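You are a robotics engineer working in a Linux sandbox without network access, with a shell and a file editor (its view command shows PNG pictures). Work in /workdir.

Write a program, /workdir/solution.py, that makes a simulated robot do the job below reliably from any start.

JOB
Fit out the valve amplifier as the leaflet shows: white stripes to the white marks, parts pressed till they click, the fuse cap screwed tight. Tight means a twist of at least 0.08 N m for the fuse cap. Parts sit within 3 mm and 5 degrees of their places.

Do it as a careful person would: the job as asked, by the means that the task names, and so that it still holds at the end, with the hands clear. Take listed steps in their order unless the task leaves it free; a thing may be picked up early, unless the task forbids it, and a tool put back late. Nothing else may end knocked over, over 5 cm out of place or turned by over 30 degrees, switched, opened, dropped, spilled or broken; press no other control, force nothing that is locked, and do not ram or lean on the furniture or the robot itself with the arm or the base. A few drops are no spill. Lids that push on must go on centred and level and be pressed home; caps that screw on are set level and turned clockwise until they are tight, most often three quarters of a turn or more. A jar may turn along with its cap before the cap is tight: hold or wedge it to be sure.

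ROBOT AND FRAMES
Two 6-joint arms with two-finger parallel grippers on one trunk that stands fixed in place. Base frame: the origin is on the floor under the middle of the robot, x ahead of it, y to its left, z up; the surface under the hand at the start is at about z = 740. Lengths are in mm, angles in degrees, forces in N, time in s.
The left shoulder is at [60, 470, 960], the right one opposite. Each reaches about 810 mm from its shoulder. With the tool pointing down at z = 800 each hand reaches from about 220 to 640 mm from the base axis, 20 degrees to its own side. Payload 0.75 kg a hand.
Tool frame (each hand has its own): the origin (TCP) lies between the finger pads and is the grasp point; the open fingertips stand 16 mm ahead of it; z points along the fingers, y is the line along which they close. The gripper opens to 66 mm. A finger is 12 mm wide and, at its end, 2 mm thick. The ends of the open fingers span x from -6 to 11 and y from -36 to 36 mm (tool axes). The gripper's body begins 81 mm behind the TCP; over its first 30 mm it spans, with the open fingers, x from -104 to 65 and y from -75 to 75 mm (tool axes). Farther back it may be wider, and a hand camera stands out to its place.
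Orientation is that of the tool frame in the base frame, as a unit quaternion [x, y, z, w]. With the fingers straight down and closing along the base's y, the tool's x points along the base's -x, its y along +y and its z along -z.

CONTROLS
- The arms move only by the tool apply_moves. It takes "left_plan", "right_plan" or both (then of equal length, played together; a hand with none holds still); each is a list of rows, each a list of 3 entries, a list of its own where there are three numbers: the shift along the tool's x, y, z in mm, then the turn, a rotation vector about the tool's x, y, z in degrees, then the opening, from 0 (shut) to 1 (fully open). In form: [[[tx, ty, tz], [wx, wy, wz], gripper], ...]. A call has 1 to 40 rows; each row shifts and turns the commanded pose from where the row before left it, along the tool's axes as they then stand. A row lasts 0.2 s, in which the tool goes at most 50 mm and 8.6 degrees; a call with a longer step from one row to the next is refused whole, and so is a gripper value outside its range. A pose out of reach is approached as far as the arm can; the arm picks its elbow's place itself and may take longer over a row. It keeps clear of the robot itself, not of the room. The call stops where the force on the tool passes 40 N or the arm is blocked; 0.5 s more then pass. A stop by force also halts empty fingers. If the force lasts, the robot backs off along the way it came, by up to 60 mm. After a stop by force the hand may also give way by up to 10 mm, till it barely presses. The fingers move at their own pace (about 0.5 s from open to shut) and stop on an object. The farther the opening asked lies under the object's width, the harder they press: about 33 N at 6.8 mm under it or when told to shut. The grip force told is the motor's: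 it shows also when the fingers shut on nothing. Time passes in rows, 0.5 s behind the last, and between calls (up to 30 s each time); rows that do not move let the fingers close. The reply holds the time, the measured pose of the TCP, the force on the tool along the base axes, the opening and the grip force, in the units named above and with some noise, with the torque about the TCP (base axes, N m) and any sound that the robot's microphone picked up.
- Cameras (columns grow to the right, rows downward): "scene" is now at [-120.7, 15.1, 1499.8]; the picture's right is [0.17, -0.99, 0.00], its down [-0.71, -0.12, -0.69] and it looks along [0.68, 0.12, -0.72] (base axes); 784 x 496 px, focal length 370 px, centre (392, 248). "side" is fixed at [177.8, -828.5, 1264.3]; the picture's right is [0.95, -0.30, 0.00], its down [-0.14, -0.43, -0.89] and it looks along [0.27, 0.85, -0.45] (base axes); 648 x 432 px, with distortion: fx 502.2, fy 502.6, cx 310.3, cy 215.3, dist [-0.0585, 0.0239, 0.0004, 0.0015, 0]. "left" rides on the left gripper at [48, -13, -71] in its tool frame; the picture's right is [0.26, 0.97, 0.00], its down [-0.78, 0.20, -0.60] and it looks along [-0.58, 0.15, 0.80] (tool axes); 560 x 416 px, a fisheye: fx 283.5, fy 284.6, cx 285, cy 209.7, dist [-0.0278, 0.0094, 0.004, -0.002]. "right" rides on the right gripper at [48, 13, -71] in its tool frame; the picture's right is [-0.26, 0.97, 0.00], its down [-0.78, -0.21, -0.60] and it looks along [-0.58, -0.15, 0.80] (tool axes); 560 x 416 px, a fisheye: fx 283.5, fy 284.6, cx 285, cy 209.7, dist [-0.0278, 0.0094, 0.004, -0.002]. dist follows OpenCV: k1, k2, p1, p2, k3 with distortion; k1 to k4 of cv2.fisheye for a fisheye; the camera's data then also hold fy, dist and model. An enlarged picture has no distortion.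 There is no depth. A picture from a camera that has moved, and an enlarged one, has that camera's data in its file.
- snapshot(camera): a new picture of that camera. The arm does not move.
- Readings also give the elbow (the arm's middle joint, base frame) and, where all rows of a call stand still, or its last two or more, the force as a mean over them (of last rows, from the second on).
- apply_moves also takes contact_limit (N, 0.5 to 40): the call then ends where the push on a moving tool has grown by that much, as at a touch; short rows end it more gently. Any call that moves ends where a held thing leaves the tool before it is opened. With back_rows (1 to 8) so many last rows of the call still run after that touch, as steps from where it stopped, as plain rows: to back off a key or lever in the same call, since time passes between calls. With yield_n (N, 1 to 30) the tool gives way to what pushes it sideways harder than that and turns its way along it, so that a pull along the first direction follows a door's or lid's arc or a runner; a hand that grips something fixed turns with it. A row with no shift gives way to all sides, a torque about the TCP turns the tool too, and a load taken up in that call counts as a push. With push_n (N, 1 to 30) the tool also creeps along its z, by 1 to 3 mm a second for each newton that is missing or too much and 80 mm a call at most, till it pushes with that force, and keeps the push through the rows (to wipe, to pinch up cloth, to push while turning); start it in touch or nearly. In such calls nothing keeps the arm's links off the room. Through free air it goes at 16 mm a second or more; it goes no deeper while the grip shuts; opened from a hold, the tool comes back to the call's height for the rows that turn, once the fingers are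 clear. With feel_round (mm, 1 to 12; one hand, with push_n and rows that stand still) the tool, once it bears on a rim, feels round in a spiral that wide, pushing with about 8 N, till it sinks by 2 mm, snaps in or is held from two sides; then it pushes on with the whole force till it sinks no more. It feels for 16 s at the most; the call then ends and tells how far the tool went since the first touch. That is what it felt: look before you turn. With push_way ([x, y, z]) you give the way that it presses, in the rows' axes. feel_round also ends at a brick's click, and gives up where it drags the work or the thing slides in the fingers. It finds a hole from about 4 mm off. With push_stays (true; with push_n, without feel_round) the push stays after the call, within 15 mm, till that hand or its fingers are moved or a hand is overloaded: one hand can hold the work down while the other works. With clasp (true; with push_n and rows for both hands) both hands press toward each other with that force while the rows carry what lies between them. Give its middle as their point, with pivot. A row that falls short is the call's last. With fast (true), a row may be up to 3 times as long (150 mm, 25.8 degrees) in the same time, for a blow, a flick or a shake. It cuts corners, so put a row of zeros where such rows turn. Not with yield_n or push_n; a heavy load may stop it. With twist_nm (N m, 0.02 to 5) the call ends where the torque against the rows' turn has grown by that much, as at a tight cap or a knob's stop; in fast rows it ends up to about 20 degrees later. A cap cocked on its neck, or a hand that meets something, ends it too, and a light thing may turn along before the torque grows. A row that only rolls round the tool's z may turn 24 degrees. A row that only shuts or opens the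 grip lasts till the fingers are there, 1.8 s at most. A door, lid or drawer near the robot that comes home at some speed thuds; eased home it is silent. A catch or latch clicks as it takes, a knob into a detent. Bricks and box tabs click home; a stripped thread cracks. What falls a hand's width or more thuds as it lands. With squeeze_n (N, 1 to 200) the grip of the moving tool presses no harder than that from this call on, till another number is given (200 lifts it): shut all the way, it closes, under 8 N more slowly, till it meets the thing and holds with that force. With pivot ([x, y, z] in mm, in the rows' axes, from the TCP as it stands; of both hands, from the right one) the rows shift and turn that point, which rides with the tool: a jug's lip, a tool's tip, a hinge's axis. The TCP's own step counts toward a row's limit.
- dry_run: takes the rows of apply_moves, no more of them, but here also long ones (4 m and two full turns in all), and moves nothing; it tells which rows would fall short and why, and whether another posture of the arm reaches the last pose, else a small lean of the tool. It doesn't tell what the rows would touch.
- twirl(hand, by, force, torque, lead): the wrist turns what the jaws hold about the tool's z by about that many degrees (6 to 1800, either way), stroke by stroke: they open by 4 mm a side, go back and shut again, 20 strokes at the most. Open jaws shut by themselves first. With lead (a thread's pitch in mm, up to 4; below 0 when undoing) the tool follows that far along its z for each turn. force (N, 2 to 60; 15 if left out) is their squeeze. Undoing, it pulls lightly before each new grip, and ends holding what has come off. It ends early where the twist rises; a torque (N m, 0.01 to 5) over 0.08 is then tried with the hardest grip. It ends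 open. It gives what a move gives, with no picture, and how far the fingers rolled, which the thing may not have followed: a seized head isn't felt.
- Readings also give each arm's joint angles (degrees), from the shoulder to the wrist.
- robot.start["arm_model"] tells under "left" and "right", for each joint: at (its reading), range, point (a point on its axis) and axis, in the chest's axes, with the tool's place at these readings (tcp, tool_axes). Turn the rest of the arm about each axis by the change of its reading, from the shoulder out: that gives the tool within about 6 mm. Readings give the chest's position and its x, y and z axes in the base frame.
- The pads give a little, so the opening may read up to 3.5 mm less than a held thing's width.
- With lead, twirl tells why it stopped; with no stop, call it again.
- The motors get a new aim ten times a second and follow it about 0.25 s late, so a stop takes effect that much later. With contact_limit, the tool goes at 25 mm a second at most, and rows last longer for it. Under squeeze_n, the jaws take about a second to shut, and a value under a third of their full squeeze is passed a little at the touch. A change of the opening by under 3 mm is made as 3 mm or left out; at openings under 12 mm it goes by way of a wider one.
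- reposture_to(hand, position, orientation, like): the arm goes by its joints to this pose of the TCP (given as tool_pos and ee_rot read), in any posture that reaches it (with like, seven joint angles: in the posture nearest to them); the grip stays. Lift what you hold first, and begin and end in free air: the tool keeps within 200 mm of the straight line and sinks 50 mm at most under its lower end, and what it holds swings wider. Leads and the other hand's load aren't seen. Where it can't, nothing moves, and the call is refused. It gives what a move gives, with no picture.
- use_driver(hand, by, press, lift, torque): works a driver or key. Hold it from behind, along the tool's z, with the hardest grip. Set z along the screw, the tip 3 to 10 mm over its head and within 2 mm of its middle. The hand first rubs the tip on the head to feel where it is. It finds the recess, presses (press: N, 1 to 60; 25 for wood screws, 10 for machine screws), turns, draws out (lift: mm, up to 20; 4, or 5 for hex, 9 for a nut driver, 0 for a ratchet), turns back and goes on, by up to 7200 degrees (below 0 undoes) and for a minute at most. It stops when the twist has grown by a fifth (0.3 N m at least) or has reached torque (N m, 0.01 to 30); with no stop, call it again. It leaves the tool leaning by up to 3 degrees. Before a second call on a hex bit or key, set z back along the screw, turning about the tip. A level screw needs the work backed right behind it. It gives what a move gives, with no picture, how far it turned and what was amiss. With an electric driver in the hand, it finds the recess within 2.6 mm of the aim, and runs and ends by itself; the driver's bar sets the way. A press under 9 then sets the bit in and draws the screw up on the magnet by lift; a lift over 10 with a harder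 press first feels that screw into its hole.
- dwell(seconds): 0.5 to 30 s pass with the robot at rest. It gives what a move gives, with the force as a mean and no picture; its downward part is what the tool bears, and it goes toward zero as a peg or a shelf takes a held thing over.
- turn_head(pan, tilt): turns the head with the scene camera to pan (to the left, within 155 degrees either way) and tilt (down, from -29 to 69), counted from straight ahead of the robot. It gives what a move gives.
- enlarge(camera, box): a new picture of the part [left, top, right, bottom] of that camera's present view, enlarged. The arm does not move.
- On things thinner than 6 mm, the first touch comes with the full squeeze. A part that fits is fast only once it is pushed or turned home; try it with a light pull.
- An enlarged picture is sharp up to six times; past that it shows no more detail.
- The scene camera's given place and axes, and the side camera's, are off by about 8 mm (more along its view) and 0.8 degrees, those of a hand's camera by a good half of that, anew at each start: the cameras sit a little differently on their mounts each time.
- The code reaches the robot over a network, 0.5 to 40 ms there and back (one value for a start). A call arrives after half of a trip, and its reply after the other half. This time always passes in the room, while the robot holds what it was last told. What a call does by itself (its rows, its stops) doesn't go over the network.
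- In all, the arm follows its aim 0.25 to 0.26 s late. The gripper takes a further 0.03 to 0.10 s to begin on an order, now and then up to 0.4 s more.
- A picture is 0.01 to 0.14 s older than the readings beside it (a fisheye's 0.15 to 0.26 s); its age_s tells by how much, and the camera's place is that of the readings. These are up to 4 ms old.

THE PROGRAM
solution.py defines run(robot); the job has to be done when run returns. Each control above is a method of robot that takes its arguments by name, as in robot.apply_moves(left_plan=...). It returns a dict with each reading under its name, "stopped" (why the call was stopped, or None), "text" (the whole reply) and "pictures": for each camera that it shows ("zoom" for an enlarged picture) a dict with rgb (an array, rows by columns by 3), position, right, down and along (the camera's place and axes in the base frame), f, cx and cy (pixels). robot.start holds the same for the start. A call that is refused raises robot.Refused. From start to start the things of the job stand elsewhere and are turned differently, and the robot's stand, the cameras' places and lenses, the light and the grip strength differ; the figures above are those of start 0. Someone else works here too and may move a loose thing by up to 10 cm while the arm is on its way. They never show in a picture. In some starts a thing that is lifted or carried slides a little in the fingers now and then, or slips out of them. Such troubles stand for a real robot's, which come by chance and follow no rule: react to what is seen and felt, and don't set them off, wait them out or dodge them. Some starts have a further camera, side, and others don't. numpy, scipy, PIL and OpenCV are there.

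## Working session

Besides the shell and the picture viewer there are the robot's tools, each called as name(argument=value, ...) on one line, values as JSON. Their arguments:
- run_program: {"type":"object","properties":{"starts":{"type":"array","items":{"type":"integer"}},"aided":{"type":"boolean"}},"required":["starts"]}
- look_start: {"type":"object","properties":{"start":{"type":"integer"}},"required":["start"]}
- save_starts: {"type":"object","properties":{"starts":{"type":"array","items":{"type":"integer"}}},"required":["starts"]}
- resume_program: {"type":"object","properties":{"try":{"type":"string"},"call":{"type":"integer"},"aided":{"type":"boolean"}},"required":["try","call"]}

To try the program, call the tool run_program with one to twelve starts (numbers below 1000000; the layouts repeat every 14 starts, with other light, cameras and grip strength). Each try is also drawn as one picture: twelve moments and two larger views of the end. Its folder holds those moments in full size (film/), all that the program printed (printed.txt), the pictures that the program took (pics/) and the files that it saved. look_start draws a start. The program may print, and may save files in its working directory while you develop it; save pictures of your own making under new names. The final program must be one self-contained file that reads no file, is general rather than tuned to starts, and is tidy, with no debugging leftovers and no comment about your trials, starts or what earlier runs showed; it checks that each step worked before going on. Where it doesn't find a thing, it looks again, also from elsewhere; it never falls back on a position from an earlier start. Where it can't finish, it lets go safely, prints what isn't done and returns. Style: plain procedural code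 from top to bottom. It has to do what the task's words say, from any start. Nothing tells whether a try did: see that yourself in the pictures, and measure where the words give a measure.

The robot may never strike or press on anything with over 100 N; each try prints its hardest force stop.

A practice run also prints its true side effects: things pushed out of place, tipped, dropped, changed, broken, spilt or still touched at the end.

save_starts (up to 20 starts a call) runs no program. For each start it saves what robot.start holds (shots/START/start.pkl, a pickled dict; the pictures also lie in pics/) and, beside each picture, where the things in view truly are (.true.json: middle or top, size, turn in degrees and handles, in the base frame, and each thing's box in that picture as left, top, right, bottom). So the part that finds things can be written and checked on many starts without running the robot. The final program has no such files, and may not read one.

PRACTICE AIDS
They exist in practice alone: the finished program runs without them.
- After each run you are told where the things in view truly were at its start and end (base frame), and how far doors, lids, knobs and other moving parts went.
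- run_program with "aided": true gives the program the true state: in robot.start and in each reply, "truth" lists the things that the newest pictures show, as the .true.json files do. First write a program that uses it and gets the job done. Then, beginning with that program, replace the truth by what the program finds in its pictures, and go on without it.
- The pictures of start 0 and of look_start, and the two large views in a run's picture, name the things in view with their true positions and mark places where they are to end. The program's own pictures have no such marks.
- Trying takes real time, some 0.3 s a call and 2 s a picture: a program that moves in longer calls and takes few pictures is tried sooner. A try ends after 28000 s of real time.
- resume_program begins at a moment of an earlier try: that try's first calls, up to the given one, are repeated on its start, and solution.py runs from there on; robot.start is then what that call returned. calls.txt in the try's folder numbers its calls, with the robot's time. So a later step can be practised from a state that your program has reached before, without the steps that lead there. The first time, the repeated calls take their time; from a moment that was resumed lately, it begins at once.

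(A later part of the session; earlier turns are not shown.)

```bash
cd /workdir; wc -l src/*.py dev/*.py; cat dev/y3.py; cat dev/wrap.py; cat dev/tr.py; cat dev/y2.py
```

```text
   185 src/10_geo.py
    76 src/15_arm.py
   221 src/20_fit.py
    60 src/30_models.py
   122 src/32_parts.py
    32 src/35_hand.py
   152 src/40_move.py
    89 src/45_look.py
   216 src/50_find.py
   127 src/55_room.py
   164 src/60_plan.py
   117 src/65_start.py
   101 src/70_slide.py
   260 src/75_pick.py
    96 src/80_fit.py
    22 src/90_run.py
     7 dev/all.py
    63 dev/dv.py
    27 dev/e1.py
    21 dev/e2.py
    24 dev/e3.py
    33 dev/e4.py
    18 dev/e5.py
    22 dev/e6.py
    23 dev/e7.py
    39 dev/kin.py
    35 dev/lib0.py
    59 dev/mock.py
    13 dev/mont.py
    53 dev/mv0.py
    48 dev/mv1.py
    15 dev/off.py
     8 dev/sub.py
    25 dev/sv.py
    10 dev/tr.py
   104 dev/wrap.py
    68 dev/x0.py
    46 dev/x1.py
    14 dev/y1.py
    20 dev/y2.py
    12 dev/y3.py
  2847 total
@session
def run(robot):
    resume(robot,'/workdir/runs/016_start13/ck0137.pkl'); job=JOBS[2]; hand='right'
    seat=line_up(hand,job); load=arms[hand].load
    above = seat @ shift(z=job.travel + 6) @ inv(load.pose)
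    straight(hand, above, 5); settle_at(hand, above, load.pose[:3, 3], 0.5); log('mine',d6(inv(seat)@tool(hand)@load.pose)); true_offset(CAP,job.seat)
    h=bear_down(hand,seat,10,0); true_offset(CAP,job.seat)
    h=bear_down(hand,seat,h-3,2); true_offset(CAP,job.seat)
    for k in range(6):
        r=note(robot.twirl(hand=hand,by=270,force=15,torque=0.12,lead=2)); log(r['text'][:600].replace('\n',' | ')); true_offset(CAP,job.seat); log(d6(inv(seat)@tool(hand)))
        if r['stopped']: break
    look(hand,ball(seat[:3,3]+15*Z,30)); look('scene',ball(seat[:3,3]+15*Z,30))

# ======================= development wrappers =======================
import pickle, time, os, sys, io, contextlib, traceback, builtins
np.set_printoptions(precision=1, suppress=True, linewidth=220)
cv2.setNumThreads(1)
KINDS={k.name:k for k in SEARCH_ORDER}
def d6(T): return np.r_[T[:3,3],turn_of(T)]
DEV=Record(calls=0,views=0,out=None,ims=[],truth=None)
def log(*a):
    DEV.out.write('%6.1f #%d '%(state.reading['time'] if hasattr(state,'reading') else 0,DEV.calls)+' '.join(('%.2f'%x if isinstance(x,float) else str(x)) for x in a)+'\n'); DEV.out.flush()
def print(*a): log('PRINT',*a); builtins.print(*a)
class Proxy:
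    def __init__(s,r): s.r=r; s.start=r.start; s.Refused=r.Refused
    def __getattr__(s,n):
        f=getattr(s.r,n)
        def g(**k):
            DEV.calls+=1
            r=f(**k)
            odd=[l for l in r['text'].splitlines() if not any(l.startswith(p) for p in ('time','left joints','right joints','left_','right_','chest','head pan','truth'))] if n not in('enlarge','snapshot') else []
            if odd or r.get('stopped'): log('  TEXT',n,r.get('stopped'),' | '.join(odd)[:400])
            if 'truth' in r: DEV.truth=r['truth']
            return r
        return g
class Pk(pickle.Pickler):
    def persistent_id(s,o):
        if isinstance(o,Record) and hasattr(o,'profile'): return o.name
    def reducer_override(s,o):
        if isinstance(o,Record): return (dict,(),None,None,iter(list(vars(o).items())+[('__rec__',1)]))
        return NotImplemented
class Up(pickle.Unpickler):
    def persistent_load(s,n): return KINDS[n]
def revive(o,memo):
    if id(o) in memo: return memo[id(o)]
    if isinstance(o,dict):
        if '__rec__' in o:
            r=memo[id(o)]=Record(); vars(r).update({k:revive(v,memo) for k,v in o.items() if k!='__rec__'}); return r
        return {k:revive(v,memo) for k,v in o.items()}
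    if isinstance(o,(list,tuple)): return type(o)(revive(v,memo) for v in o)
    return o
def dump(o,name):
    with open(name,'wb') as f: Pk(f).dump(o)
def undump(name): return revive(Up(open(name,'rb')).load(),{})
def snapshot_state():
    return dict(state={k:v for k,v in vars(state).items() if k not in('robot','reading','lenses')},lenses={c:{k:(v if k!='rgb' else v.shape) for k,v in l.items()} for c,l in state.lenses.items()},
                world={k:v for k,v in vars(world).items() if k!='heights'},arms=arms,calls=DEV.calls,views=DEV.views)
def checkpoint(tag):
    dump(snapshot_state(),'ck%04d.pkl'%DEV.calls); log('CHECKPOINT',tag)
def restore(name):
    D=undump(name); vars(state).update(D['state']); vars(world).update(D['world']); arms.update(D['arms'])
    state.lenses={c:{**l,'rgb':np.zeros(l['rgb'],np.uint8)} for c,l in D['lenses'].items()}
    DEV.calls,DEV.views=D['calls'],D['views']
    if hasattr(world,'backdrop'): map_room()
def overlay(view,items):
    im=np.ascontiguousarray(np.asarray(view.raw).astype(np.uint8)).copy()
    for outline,T,col in items:
        for p in trace(view,outline,T,np.zeros((1,6))).pixels: cv2.circle(im,(int(p[0]*16),int(p[1]*16)),13,col,-1,cv2.LINE_AA,4)
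    return im
def keep_image(name,im): cv2.imwrite(name,im[...,::-1],[cv2.IMWRITE_JPEG_QUALITY,92])
_look,_fit=look,fit
def look(camera,points):
    v=_look(camera,points); DEV.views+=1; v.id=DEV.views; v.items=[]; v.cam=camera
    os.makedirs('v',exist_ok=True)
    dump(dict(png=cv2.imencode('.png',np.asarray(v.raw))[1],camera=v.camera,f=v.f,centre=v.centre,covers=v.covers,cam=camera,tools={h:tool(h) for h in HANDS},loads={h:arms[h].load for h in HANDS},
              chassis=getattr(world,'chassis',None),fitted=world.fitted,loose=world.loose,by=sys._getframe(1).f_code.co_name,call=DEV.calls),'v/%03d.pkl'%v.id)
    return v
def fit(views,outline,T,twists,*a,**k):
    r=_fit(views,outline,T,twists,*a,**k); v=views[0]
    if hasattr(v,'id'):
        who=sys._getframe(1).f_code.co_name
        log('  fit v%d %s %s score %.2f sup %d'%(v.id,v.cam,who,r.score,r.support),'moved',d6(inv(T)@r.pose))
        v.items.append((outline,r.pose,[(255,255,0),(0,255,255),(255,0,255)][len(v.items)%3]))
        im=overlay(v,v.items); cv2.putText(im,'%d %s %.2f'%(v.id,who,r.score),(4,16),0,.55,(255,255,0),1,cv2.LINE_AA); keep_image('v/%03d.jpg'%v.id,im)
    return r
_find_parts=find_parts
def find_parts(plan,wanted):
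    t=time.process_time(); parts=_find_parts(plan,wanted); plan.free=None
    keep_image('survey%04d.jpg'%DEV.calls,np.rot90(overlay(plan,[(p.kind.outline,p.pose,(255,255,0)) for p in parts]+[(lambda e,st=st:tray_edges(st),T,(255,0,0)) for T,st in zip(world.trays,(STANDS,FUSE_STAND))])))
    log('survey %.0fs'%(time.process_time()-t),len(parts),'of',len(wanted),' '.join('%s/%s%d(%d,%d)'%(p.kind.name[:7],p.stance[0],p.score*100,*p.pose[:2,3]) for p in parts)); return parts
def traced(name,show=lambda r,*a,**k:''):
    f=globals()[name]
    def g(*a,**k):
        t=time.process_time(); r=f(*a,**k); log(name,[x if isinstance(x,(str,int)) else round(x,1) for x in a if isinstance(x,(str,int,float))],show(r,*a,**k),'cpu %.1f'%(time.process_time()-t)); return r
    globals()[name]=g
def force(h): return np.array(state.reading[h+'_wrist_force'])
def _init(s,*a): Exception.__init__(s,*a); log('TROUBLE',*a,'in',[f.name for f in traceback.extract_stack()[-7:-1] if f.name!='g'])
Trouble.__init__=_init
def session(body):
    def run(robot):
        DEV.out=open('out.txt','w')
        try: body(Proxy(robot))
        except Exception: log('CRASH',traceback.format_exc()); builtins.print('CRASH',traceback.format_exc()[-300:])
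        log('END cpu',time.process_time())
    return run
def resume(robot,name):
    state.robot=robot; restore(name); note(robot.start)
def true_offset(kind,seat_local,tag=''):
    tr=state.robot.snapshot(camera='scene').get('truth')
    if not tr: return
    tr=tr if isinstance(tr,list) else tr['things']
    ch=[t for t in tr if 'chassis' in t['name']][0]; C=shift(*ch['centre'][:2],DECK)@rz(ch['yaw'])
    own=[t for t in tr if t['name'].endswith(kind.name)]
    if not own: return log('TRUE none')
    t=min(own,key=lambda t:norm((carry(inv(C@seat_local),t['centre']))[:2]))
    log('TRUE',tag,kind.name,'foot',carry(inv(C@seat_local),t['centre'])-Z*(kind.height-kind.pins)/2,'yaw',wrap(t['yaw']-ch['yaw']),'tilt',t['tilt'])
traced('grip',lambda r,*a,**k:r); traced('check_chassis',lambda r:(round(r,1),d6(world.chassis)))
traced('choose_handles',lambda r,g:r and [(h,carry(o.hold,PAD).round(),int(acos(-o.hold[2,2])),round(float(o.cost),1)) for h,o in r.items()])
def hs(H): return 'z%.0f t%.0f turn%.0f'%(carry(H,PAD)[2],atan2(H[2,0],-H[2,2]),heading(H[:3,1]))
traced('pick_up',lambda o,*a:(o.hand,hs(o.hold),'cost %.1f'%o.cost,o.fits,getattr(o,'rest',np.eye(4))[:2,3],'q',joints(o.hand)))
traced('plan_handover',lambda o,*a:o and (hs(o.hold),'cost %.1f'%o.cost,o.pose[:3,3]))
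traced('stripe_turn',lambda r,*a:np.array([wrap(r[0]),r[1]*10]))
traced('end_is_closed',lambda r,view,T:(r,np.ptp(np.percentile(np.log(sample(view.rgb,project(view,carry(T,np.vstack([ring_points(r,76,24) for r in (3,6,9,12,14)])))).mean(-1)+10),(5,95)))))
traced('bear_down',lambda r,h,seat,*a:(d6(inv(seat)@tool(h)@arms[h].load.pose),'F',force(h),'w',arms[h].width))
traced('line_up',lambda r,h,job:(hs(inv(arms[h].load.pose)),'q',joints(h)))
traced('set_down'); traced('drag',lambda r,g:(d6(world.chassis),[arms[h].width for h in HANDS]))
def attempt(job):
    log('======== JOB',job.kind.name,job.seat[:3,3])
    try:
        hand=take(job); checkpoint('taken'); seat=line_up(hand,job); insert(hand,job,seat)
        if job.kind is CAP:
            r=note(state.robot.twirl(hand=hand,by=540,force=20,torque=0.12,lead=2)); reset_aim(hand); arms[hand].opening=arms[hand].width
        let_go(hand); world.fitted.append(Record(kind=job.kind,pose=job.seat)); map_room(); park(hand)
        chassis_view('scene',world.chassis)
    except Trouble as t:
        for h in HANDS:
            if arms[h].load: raise
        for h in HANDS: withdraw(h)
        survey(JOBS[JOBS.index(job)+1:])
@session
def run(robot):
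    begin(robot); calibrate(); log('chassis',d6(world.chassis))
    survey(JOBS); checkpoint('surveyed'); goal=chassis_goal(); clear_the_way(goal)
    slide_chassis(goal); survey(JOBS)
    for job in JOBS[:6]:
        checkpoint('job %d'%JOBS.index(job)); attempt(job)
```

```bash
cd /workdir; cat src/10_geo.py src/15_arm.py src/30_models.py src/32_parts.py src/35_hand.py
```

```text
"""Fit out the valve amplifier with two arms, as its leaflet shows."""
import itertools

import cv2
import numpy as np
from scipy.linalg import expm
from scipy.optimize import least_squares
from scipy.spatial import ConvexHull
from scipy.spatial.transform import Rotation

# ---------------------------------------------------------------------------------------------
# Poses (4 x 4 matrices; millimetres and degrees) and convex solids
# ---------------------------------------------------------------------------------------------
X, Y, Z = np.eye(3)
norm, inv = np.linalg.norm, np.linalg.inv


class Record:
    """A bundle of named values."""

    def __init__(self, **values):
        vars(self).update(values)


def unit(v):
    v = np.asarray(v, float)
    return v / np.maximum(norm(v, axis=-1, keepdims=True), 1e-9)


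def wrap(a):
    return (a + 180) % 360 - 180


def sin(a):
    return np.sin(np.radians(a))


def cos(a):
    return np.cos(np.radians(a))


def atan2(y, x):
    return np.degrees(np.arctan2(y, x))


def acos(value):
    return np.degrees(np.arccos(np.clip(value, -1, 1)))


def angle(a, b):
    return acos(unit(a) @ unit(b))


def shift(x=0., y=0., z=0.):
    return np.array([[1., 0, 0, x], [0, 1, 0, y], [0, 0, 1, z], [0, 0, 0, 1]])


def rx(a):
    c, s = cos(a), sin(a)
    return np.array([[1, 0, 0, 0], [0, c, -s, 0], [0, s, c, 0], [0, 0, 0, 1.]])


def ry(a):
    c, s = cos(a), sin(a)
    return np.array([[c, 0, s, 0], [0, 1, 0, 0], [-s, 0, c, 0], [0, 0, 0, 1.]])


def rz(a):
    c, s = cos(a), sin(a)
    return np.array([[c, -s, 0, 0], [s, c, 0, 0], [0, 0, 1, 0], [0, 0, 0, 1.]])


def frame(position, axes=np.eye(3)):
    T = np.eye(4)
    T[:3, :3], T[:3, 3] = axes, position
    return T


def along(position, z, x_hint):
    """The pose with this z axis whose x axis is nearest to the hint."""
    y = unit(np.cross(z, x_hint))
    return frame(position, np.column_stack([np.cross(y, unit(z)), y, unit(z)]))


def carry(T, points):
    """The points moved by T, or by each of an array of poses."""
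    if T.ndim > 2:
        return points @ np.swapaxes(T[..., :3, :3], -1, -2) + T[..., None, :3, 3]
    return np.asarray(points, float) @ T[:3, :3].T + T[:3, 3]


def turn_of(T):
    return np.degrees(Rotation.from_matrix(T[:3, :3]).as_rotvec())


def turned(rotation_vector, position=(0, 0, 0)):
    return frame(position, Rotation.from_rotvec(np.radians(rotation_vector)).as_matrix())


def heading(v):
    return atan2(v[1], v[0])


def between(A, B, share):
    T = A @ turned(turn_of(inv(A) @ B) * share)
    T[:3, 3] = A[:3, 3] + share * (B[:3, 3] - A[:3, 3])
    return T


def screw(twist):
    v, w = twist[:3], twist[3:]
    return expm(np.array([[0, -w[2], w[1], v[0]], [w[2], 0, -w[0], v[1]], [-w[1], w[0], 0, v[2]], [0, 0, 0, 0]]))


def freedom(T, slide, swing):
    """Twists (rows) that shift along and turn about the axes of T by so much each."""
    rows = [np.r_[T[:3, i] * s, 0, 0, 0] for i, s in enumerate(slide) if s]
    spins = [T[:3, i] * np.radians(s) for i, s in enumerate(swing) if s]
    return np.array(rows + [np.r_[np.cross(T[:3, 3], w), w] for w in spins]).reshape(-1, 6)


def ring_points(radius, z, count=16, centre=(0, 0)):
    a = np.arange(count) * 360 / count
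    return np.column_stack([centre[0] + radius * cos(a), centre[1] + radius * sin(a), np.full(count, float(z))])


def hull(points):
    """A convex solid: its corners and its faces' planes (rows n, d with n . x + d <= 0 inside)."""
    points = np.asarray(points, float)
    planes = np.unique(np.round(ConvexHull(points).equations, 5), axis=0)
    middle = (points.min(0) + points.max(0)) / 2
    return Record(points=points, planes=planes, middle=middle, reach=norm(points - middle, axis=1).max())


def block(xs, ys, zs):
    return hull(list(itertools.product(xs, ys, zs)))


def drum(radius, z0, z1, centre=(0, 0), top_radius=None):
    return hull(np.vstack([ring_points(radius, z0, 16, centre), ring_points(top_radius or radius, z1, 16, centre)]))


def placed(T, solids):
    back = inv(T)
    return [Record(points=carry(T, s.points), planes=s.planes @ back, middle=carry(T, s.middle), reach=s.reach)
            for s in solids]


def depth_outside(solid, points):
    return (points @ solid.planes[:, :3].T + solid.planes[:, 3]).max(-1)


def gap(points, solids):
    """No more than the distance from the solids to the nearest of the points (of each set of them)."""
    return np.min([depth_outside(solid, points).min(-1) for solid in solids], 0)


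def skin(solid, step):
    """Points all over a solid's surface, about a step apart."""
    low, high = solid.points.min(0), solid.points.max(0)
    grid = np.array(list(itertools.product(*[np.linspace(a, b, int((b - a) / step) + 2) for a, b in zip(low, high)])))
    depth = depth_outside(solid, grid)
    return np.vstack([solid.points, grid[(depth < 0.1) & (depth > -0.6 * step)]])


def hidden(points, eye, solids, grow=-0.4):
    """Which of the points the solids (grown by so much) hide from the eye."""
    covered = np.zeros(len(points), bool)
    if not len(points):
        return covered
    middle = points.mean(0)
    extent, way = norm(points - middle, axis=1).max(), eye - middle
    for solid in solids:
        nearest = middle + way * np.clip((solid.middle - middle) @ way / (way @ way), 0, 1)
        if norm(solid.middle - nearest) > solid.reach + extent + 1:
            continue
        at_point = points @ solid.planes[:, :3].T + solid.planes[:, 3] - grow
        at_eye = solid.planes[:, :3] @ eye + solid.planes[:, 3] - grow
        slope = at_eye - at_point
        cross = -at_point / np.where(np.abs(slope) < 1e-9, 1e-9, slope)
        enter = np.where(slope < 0, cross, 0).max(1)
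        leave = np.where(slope >= 0, cross, 1).min(1)
        covered |= np.maximum(enter, 0) < np.minimum(leave, 1)
    return covered


# ---------------------------------------------------------------------------------------------
# The arms: waist, shoulder, elbow, forearm roll, wrist pitch, wrist roll
# ---------------------------------------------------------------------------------------------
HANDS = ("left", "right")
OTHER = {"left": "right", "right": "left"}
SIDE = {"left": -1, "right": 1}
SHOULDER = {"left": np.array([60., 470, 960]), "right": np.array([60., -470, 960])}
UPPER_ARM, ELBOW_OFFSET, FOREARM, WRIST = 305.85, 11.23, 300., 199.7
LOWEST = np.array([-175., -104, 2, -175, 6, -175])
HIGHEST = np.array([175., 70, 178, 175, 126, 175])
STIFFNESS = np.array([0.75, 4.6, 4.0, 0.17, 0.65, 0.18])     # N m a degree
OPENING = 66.
DOWN = ry(180)


def links(hand, q):
    """The frames of the six joints (each turns about its z, y, y, x, y, x) and of the tool."""
    s = SIDE[hand]
    waist = shift(*SHOULDER[hand]) @ rz(s * q[0])
    upper = waist @ ry(q[1] + ELBOW_OFFSET)
    fore = upper @ shift(z=UPPER_ARM) @ ry(q[2] - ELBOW_OFFSET - 90)
    rolled = fore @ shift(FOREARM) @ rx(s * q[3])
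    pitched = rolled @ ry(q[4])
    last = pitched @ rx(s * q[5])
    return [waist, upper, fore, rolled, pitched, last, last @ shift(WRIST) @ ry(90)]


def forward(hand, q):
    return links(hand, q)[-1]


def posture(hand, T, slack=4.):
    """The joint angles that reach T (or each of an array of poses); NaN where they would come
    within the slack (millimetres, degrees) of the arm's limits."""
    wrist = T[..., :3, 3] - WRIST * T[..., :3, 2] - SHOULDER[hand]
    far, waist = norm(wrist, axis=-1), atan2(wrist[..., 1], wrist[..., 0])
    bend = acos((far ** 2 - UPPER_ARM ** 2 - FOREARM ** 2) / (2 * UPPER_ARM * FOREARM))
    rise = 90 - acos(wrist[..., 2] / far) + atan2(FOREARM * sin(bend), UPPER_ARM + FOREARM * cos(bend))
    ahead = np.stack([cos(waist) * cos(bend - rise), sin(waist) * cos(bend - rise), -sin(bend - rise)], -1)
    left = np.stack([-sin(waist), cos(waist), 0 * waist], -1)
    M = np.stack([ahead, left, np.cross(ahead, left)], -2) @ T[..., :3, :3]
    q = np.stack([SIDE[hand] * waist, 90 - rise - ELBOW_OFFSET, bend + ELBOW_OFFSET,
                  SIDE[hand] * atan2(M[..., 1, 2], -M[..., 2, 2]), acos(M[..., 0, 2]),
                  SIDE[hand] * atan2(M[..., 0, 1], -M[..., 0, 0])], -1)
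    good = (far < UPPER_ARM + FOREARM - slack) & ((q > LOWEST + slack) & (q < HIGHEST - slack)).all(-1)
    return np.where(good[..., None], q, np.nan)


def strain(q):
    """How awkward a posture is: 0 when easy, infinite when out of reach."""
    beyond = (np.maximum(q - [90, 60, 150, 100, 108, 150], 0) / [30, 10, 10, 40, 10, 15]
              + np.maximum([-90, -70, 46, -100, 30, -150] - q, 0) / [30, 10, 16, 40, 12, 15])
    return np.nan_to_num((beyond ** 2).sum(-1), nan=np.inf)


def jacobian(hand, q, point=(0, 0, 0)):
    """Rows, one a joint: how a point of the tool moves (metres a radian) and how the tool turns."""
    frames = links(hand, q)
    axes = np.array([F[:3, i] for F, i in zip(frames, (2, 1, 1, 0, 1, 0))])
    axes[[0, 3, 5]] *= SIDE[hand]
    levers = carry(frames[-1], point) - np.array([F[:3, 3] for F in frames[:6]])
    return np.hstack([np.cross(axes, levers) / 1000, axes])


def shoulder_load(hand, q):
    """The torque (N m) of the arm's weight about the shoulder."""
    frames = links(hand, q)
    return sum(weight * carry(inv(frames[0]), frames[i][:3, 3])[0] for i, weight in ((2, 7.9), (4, 7.5), (6, 3))) / 1000


def lead(hand, q, way):
    """How far the motors' aims have to be ahead for the joints to move in these ways (+1, -1)."""
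    load = shoulder_load(hand, q)
    sag = jacobian(hand, q, (-17, 0, -100))[:, 2] * [0, 0, 1.25, 5, 2, 16] - [0, 0.16 * load, 0, 0, 0, 0]
    return sag + way * np.array([0.13, 0.17 + 0.085 * load, 0.35, 0.16, 0.17, 0.13])

# ---------------------------------------------------------------------------------------------
# The chassis. Its frame: the middle of the red deck, x to the right and y to the back as the
# leaflet shows it, z up.
# ---------------------------------------------------------------------------------------------
TABLE, MAT, LYING, DECK = 740., 748., 760., 788.
LARGE_PINS = np.array([(0, -6.5), (8, 0), (-8, 0), (0, 9.5)])
SMALL_PINS = 0.7 * LARGE_PINS
SOCKETS = [(-105, -18, 14, 12.7, SMALL_PINS), (105, -18, 14, 12.7, SMALL_PINS), (-40, -12, 17, 17, LARGE_PINS),
           (40, -12, 17, 17, LARGE_PINS), (-30, 60, 17, 17, LARGE_PINS)]     # x, y, radius, height, holes
CLAMPS = [(25, 62), (73, 62)]
SHAFTS = [(-75, -70), (0, -70), (75, -70)]
FUSE_HOLDER = (118, 62)
TRANSFORMER = (-105, 52)
LETTERS = [(-46.9, [-87.35, -5.6, 0.15, 4.5, 7.05, 12.45, 15.1, 58.2, 62.55, 69.75, 76.25, 83.5, 89.5],
            [(-87, -84), (-72, -70), (-66, -64), (-12, -9), (15, 19), (56, 66), (70, 79), (89, 94)],
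            [(-87, -84), (-72, -70), (-66, -64), (-12, -9), (-6, -2), (15, 19), (70, 79), (83, 94)]),
           (41.7, [106.75, 112.5, 116.85, 125.8], [(106, 111), (125, 130)], [(113, 116), (125, 130)])]
CHASSIS_SOLIDS = ([block((-140, 140), (-98, 98), (-48, 0)), block((-130, -80), (22, 82), (0, 40)),
                   block((-123, -87), (30, 74), (40, 51)), drum(9, 0, 20, FUSE_HOLDER)]
                  + [block((s * 140, s * 152), (-100, 100), (-48, 4)) for s in (-1, 1)]
                  + [drum(r, 0, h, (x, y)) for x, y, r, h, _ in SOCKETS]
                  + [drum(3.2, 0, 16, c) for c in SHAFTS] + [drum(19, 0, 12, c) for c in CLAMPS])


def deck_edges():
    rows = []
    for x, y, radius, height, holes in SOCKETS:
        rows.append(round_edge((x, y, height), radius, -1))
        rows += [round_edge((x + a, y + b, height), 1.6 + radius / 20, 1, weight=0.6) for a, b in holes[:3]]
    marks = [(x, y - 22, 1.3) for x, y, *_ in SOCKETS] + [(x, y - 22, 0.85) for x, y in SHAFTS]
    for x, y, half in marks:
        for s in (-1, 1):
            rows.append(line_edge((x + s * half, y - 3, 0), (x + s * half, y + 3, 0), -s * X, 1.5, 1.5))
            rows.append(line_edge((x - 0.4, y + s * 3.6, 0), (x + 0.4, y + s * 3.6, 0), -s * Y, 1.5, 0.4))
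    for y, stems, tops, bottoms in LETTERS:
        rows += [line_edge((x + s * 0.72, y - 1.5, 0), (x + s * 0.72, y + 2.5, 0), -s * X, 0.5, 2)
                 for x in stems for s in (-1, 1)]
        rows += [line_edge((a, y + s * 3.35, 0), (b, y + s * 3.35, 0), -s * Y, 1, 2)
                 for s, spans in ((1, tops), (-1, bottoms)) for a, b in spans]
    rows += [round_edge((x, y, 12), radius, weight=0.6) for x, y in CLAMPS for radius in (16.1, 18.9)]
    rows += [round_edge((x, y, 16), 2.2, weight=0.5) for x, y in SHAFTS]
    for s in (-1, 1):
        rows.append(line_edge((-138, s * 97.8, -0.2), (138, s * 97.8, -0.2), weight=0.5, step=5))
        rows.append(line_edge((s * 139.9, -95, 0), (s * 139.9, 95, 0), -s * X, 0.4, 5))
        rows.append(line_edge((-105 + s * 25.1, 24, 0), (-105 + s * 25.1, 80, 0), s * X, 0.7))
        rows.append(line_edge((-128, 52 + s * 30.1, 0), (-82, 52 + s * 30.1, 0), s * Y, 0.7))
    return np.vstack(rows)


DECK_EDGES = deck_edges()


def chassis_outline(eye):
    rows = [DECK_EDGES, round_edge((*FUSE_HOLDER, 20), 8.9, weight=0.6, step=2),
            round_edge((*FUSE_HOLDER, 0), 9.05, 1, step=2), flank_edges(eye, FUSE_HOLDER, (9, 1), (9, 19), 1, step=2)]
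    rows += [flank_edges(eye, (x, y), (r, 3), (r, h), -1, 0.6) for x, y, r, h, _ in SOCKETS[2:]]
    rows = np.vstack(rows)
    return rows[~hidden(rows[:, :3], eye, CHASSIS_SOLIDS[:-2])]



# ---------------------------------------------------------------------------------------------
# The parts. A part's frame: the middle of its foot, z up its axis, its white stripe towards -y.
# ---------------------------------------------------------------------------------------------
def end_edge(eye, radius, z, upward, outside, rim=1., crease=0., step=2.5):
    """The edge of a drum's upper (1) or lower (-1) end: where it is the outline, and where a crease."""
    rows = round_edge((0, 0, z), radius, step=step)
    near = (rows[:, :2] * (eye - rows[:, :3])[:, :2]).sum(1) > 0
    face_seen = (eye[2] - z) * upward > 0
    outline = near != face_seen
    rows[outline, 6:9] = outside * (Z * upward + (unit(rows[outline, :3] * [1, 1, 0]) if face_seen else 0))
    rows[:, 9] = np.where(outline, rim, crease * face_seen)
    return rows[rows[:, 9] > 0]


def drum_edges(eye, radius, z0, z1, outside=0, weight=1., creases=(0, 0), bevel=0.):
    return [flank_edges(eye, (0, 0), (radius, z0 + 1), (radius, z1 - 1), outside, weight, 2.5),
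            end_edge(eye, radius - bevel, z0, -1, outside, weight, creases[0]),
            end_edge(eye, radius - bevel, z1, 1, outside, weight, creases[1])]


def band_edges(eye, radius, z0, z1, step=2.5):
    rows = np.vstack([round_edge((0, 0, z), radius, 0, upward, 1.5, step) for z, upward in ((z0, 1), (z1, -1))])
    return rows[(unit(rows[:, :2]) * unit(eye - rows[:, :3])[:, :2]).sum(1) > 0.25]


def valve_outline(kind, eye):
    (radius, _), (_, neck), *glass = kind.profile
    rows = drum_edges(eye, radius, 0, neck, int(kind.colour == "dark"), 1.5, bevel=0.4)
    rows += [flank_edges(eye, (0, 0), a, b, 0, 0.8, 2.5) for a, b in zip(glass, glass[1:])]
    rows.append(end_edge(eye, *glass[-1], 1, 0, 0.5))
    rows += [round_edge((0, 0, z), kind.mica[0], weight=0.3, step=2.5) for z in kind.mica[1:]]
    return rows


def capacitor_outline(kind, eye):
    return drum_edges(eye, kind.radius, 0, kind.height, bevel=0.8) + [band_edges(eye, kind.radius, 8, 11)]


def screen_outline(kind, eye):
    return drum_edges(eye, kind.radius, 0, kind.height, creases=(1, 1))


def knob_outline(kind, eye):
    return [*drum_edges(eye, kind.radius - 0.3, 0, kind.height, int(kind.colour == "dark")),
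            end_edge(eye, kind.radius - 0.8, kind.height, 1, 0, 0, 0.7)]


def fuse_outline(kind, eye):
    return [flank_edges(eye, (0, 0), (2.8, 8), (2.8, 24.5), -1, 1, 1.5),
            flank_edges(eye, (0, 0), (3, 25), (3, 32), 0, 1, 1.5), band_edges(eye, 3, 7, 25, 1),
            end_edge(eye, 3, 32, 1, 0, 1, 1, 1), end_edge(eye, 3, 0, -1, 0, 1, 1, 1)]


def cover_outline(kind, eye):
    half, middle, rows = np.array([29, 35, kind.height / 2]), Z * kind.height / 2, []
    for axis, a, b in ((0, 1, 2), (1, 2, 0), (2, 0, 1)):
        for sa, sb in itertools.product((-1, 1), repeat=2):
            u, v, w = np.eye(3)[a] * sa, np.eye(3)[b] * sb, np.eye(3)[axis]
            corner = middle + half * (u + v)
            faces = [n for n in (u, v) if (eye - corner) @ n > 0]
            if faces:
                outward = faces[0] * (half @ np.abs(faces[0])) - half * (u + v)
                rows.append(line_edge(corner - w * (half - 2), corner + w * (half - 2),
                                      -outward * (len(faces) == 1), 1 if len(faces) == 1 else 0.4))
    return rows


def part_kind(name, profile, colour, edges, paint, pins=0, mica=None):
    """profile: the radius at rising heights; paint: rows of colour, height from, height to, half width."""
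    radius, height = max(r for r, _ in profile), profile[-1][1]
    kind = Record(name=name, profile=profile, colour=colour, paint=paint, pins=pins, mica=mica,
                  radius=radius, height=height)
    kind.outline = lambda eye: np.vstack(edges(kind, eye))
    kind.solids = [hull(np.vstack([ring_points(r, z, 12) for r, z in profile]))]
    kind.solids += [drum(0.72 * profile[0][0], -pins, 0)] if pins else []
    return kind


def drum_kind(name, radius, height, colour, edges, more_paint=()):
    return part_kind(name, [(radius, 0), (radius, height)], colour, edges,
                     [(colour, 3, height - 3, 0.7 * radius), *more_paint])


LARGE = part_kind("large valve", [(15, 0), (15, 22), (13.4, 23), (21, 62), (19.7, 72.5), (13.3, 84), (12.6, 93),
                                  (8, 98.5), (4, 100)], "dark", valve_outline,
                  [("dark", 3, 19, 10), ("glass", 38, 72, 4)], 14, (11, 33.3, 78.3))
BROWN = part_kind("brown-based valve", [(15, 0), (15, 22), (14.4, 23), (14.4, 69), (11.6, 76), (6, 79.5)], "rust",
                  valve_outline, [("rust", 3, 19, 10), ("glass", 37, 61, 4)], 14, (11, 34, 62.8))
SMALL = part_kind("small valve", [(10.4, 0), (10.4, 16), (10.2, 17), (10.2, 47.5), (8.7, 53), (4, 56)], "dark",
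                  valve_outline, [("dark", 2, 14, 7), ("glass", 29, 42, 3)], 10, (7.8, 27.5, 44))
CAPACITOR = drum_kind("capacitor", 15, 60, "blue", capacitor_outline)
SCREEN = drum_kind("screen", 18, 76, "grey", screen_outline, [("shaded", 12, 64, 9)])
GREY_KNOB = drum_kind("grey knob", 12.5, 18, "grey", knob_outline, [("mark", 18, 18, 1)])
BLACK_KNOB = drum_kind("black knob", 17, 18, "dark", knob_outline, [("mark", 18, 18, 1)])
CAP = drum_kind("fuse cap", 13, 25, "yellow", knob_outline)
FUSE = part_kind("fuse", [(3, 0), (3, 32)], "grey", fuse_outline, [("grey", 13, 23, 1)])
COVER = drum_kind("transformer cover", 29, 56, "dark", cover_outline)
COVER.solids = [block((-29, 29), (-35, 35), (0, 56))]
for _kind in (LARGE, BROWN, SMALL, CAPACITOR, SCREEN, GREY_KNOB, BLACK_KNOB, CAP, FUSE, COVER):
    _kind.points = np.vstack([skin(solid, 12) for solid in _kind.solids])
LONG, KNOBS = [LARGE, BROWN, SMALL, SCREEN, CAPACITOR], [BLACK_KNOB, GREY_KNOB]
SEARCH_ORDER = [COVER, CAPACITOR, CAP, BLACK_KNOB, BROWN, LARGE, SCREEN, SMALL, GREY_KNOB, FUSE]

STANDS = [(90.5, y, 18.2, 12.6, 16) for y in (-80, 0, 80)] + [(-4.2, y, 13.2, 8.7, 12) for y in (-70, 70)]
FUSE_STAND = [(-4.2, 85, 8.2, 4.4, 10)]     # x, y, outer and inner radius, height
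RIM = 4
TRAY_SOLIDS = [block((-160, 160), (-140, 140), (-8, 0))] + [
    solid for s in (-1, 1) for solid in (block((s * 154, s * 160), (-140, 140), (0, RIM)),
                                         block((-160, 160), (s * 134, s * 140), (0, RIM)))]


def tray_edges(stands):
    """In the frame of the middle of a tray's mat, with x along its longer sides."""
    rows = [round_edge((x, y, height), radius, outside, weight=2) for x, y, outer, inner, height in stands
            for radius, outside in ((outer, -1), (inner, 1))]
    for s, (inset, brighter) in itertools.product((-1, 1), ((0, -1), (6, 1))):
        x, y = s * (160 - inset), s * (140 - inset)
        rows += [line_edge((x, -130, RIM), (x, 130, RIM), s * brighter * X, step=8),
                 line_edge((-150, y, RIM), (150, y, RIM), s * brighter * Y, step=8)]
    return np.vstack(rows)


# ---------------------------------------------------------------------------------------------
# The hand, in the tool frame
# ---------------------------------------------------------------------------------------------
MOUNT = {"left": turned([-31.14, -23.95, 72.41], [48, -12.7, -71]),
         "right": turned([-25.69, -33.34, 100.74], [48, 12.7, -71])}
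FINGER = np.array([(16.5, -1, 9, 0, 1.5), (0, -6.8, 12.5, 1.5, 7), (-26, -16, 18, 4, 17.5),
                   (-42, -22, 25, 4, 26), (-72, -26, 26, 3, 26)])           # z, x from, x to, y from, y to
PAD = np.array([3.5, 0, 8])
PALM = {hand: [block((-24, 24), (-75, 75), (-96, -72)), block((-28, 25), (-21, 21), (-135, -96)),
               block((-108, -28), (-23, 23), (-138, -96)), drum(35, -200, -135),
               block((40, 66), (SIDE[hand] * 13 - 13, SIDE[hand] * 13 + 13), (-90, -64))] for hand in HANDS}
FINGER_SOLIDS = {s: hull([(x, s * y, row[0]) for row in FINGER for x in row[1:3] for y in row[3:]]) for s in (-1, 1)}


def finger_solids(width):
    return [placed(shift(y=s * width / 2), [solid])[0] for s, solid in FINGER_SOLIDS.items()]


def finger_edges(width):
    """The fingers' outlines as the hand's own camera sees them."""
    rows = []
    for s in (-1, 1):
        edges = [((9.45, 1.5, 14), (14.6, 11, -10), (0, 1, 1), 1)]
        if width > 18:
            edges += [((-1.9, 0.16, 14), (-15.85, 3.9, -26), (-1, -0.3, 0), 1),
                      ((-1, 0.25, 16.1), (7, -0.45, 17.2), (0, -1, 1), 2)]
        for a, b, bright, weight in edges:
            a, b = (np.array([a, b]) + [0, width / 2, 0]) * [1, s, 1]
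            rows.append(line_edge(a, b, np.multiply(bright, [1, s, 1]), weight, 1.5))
    return np.vstack(rows)
```

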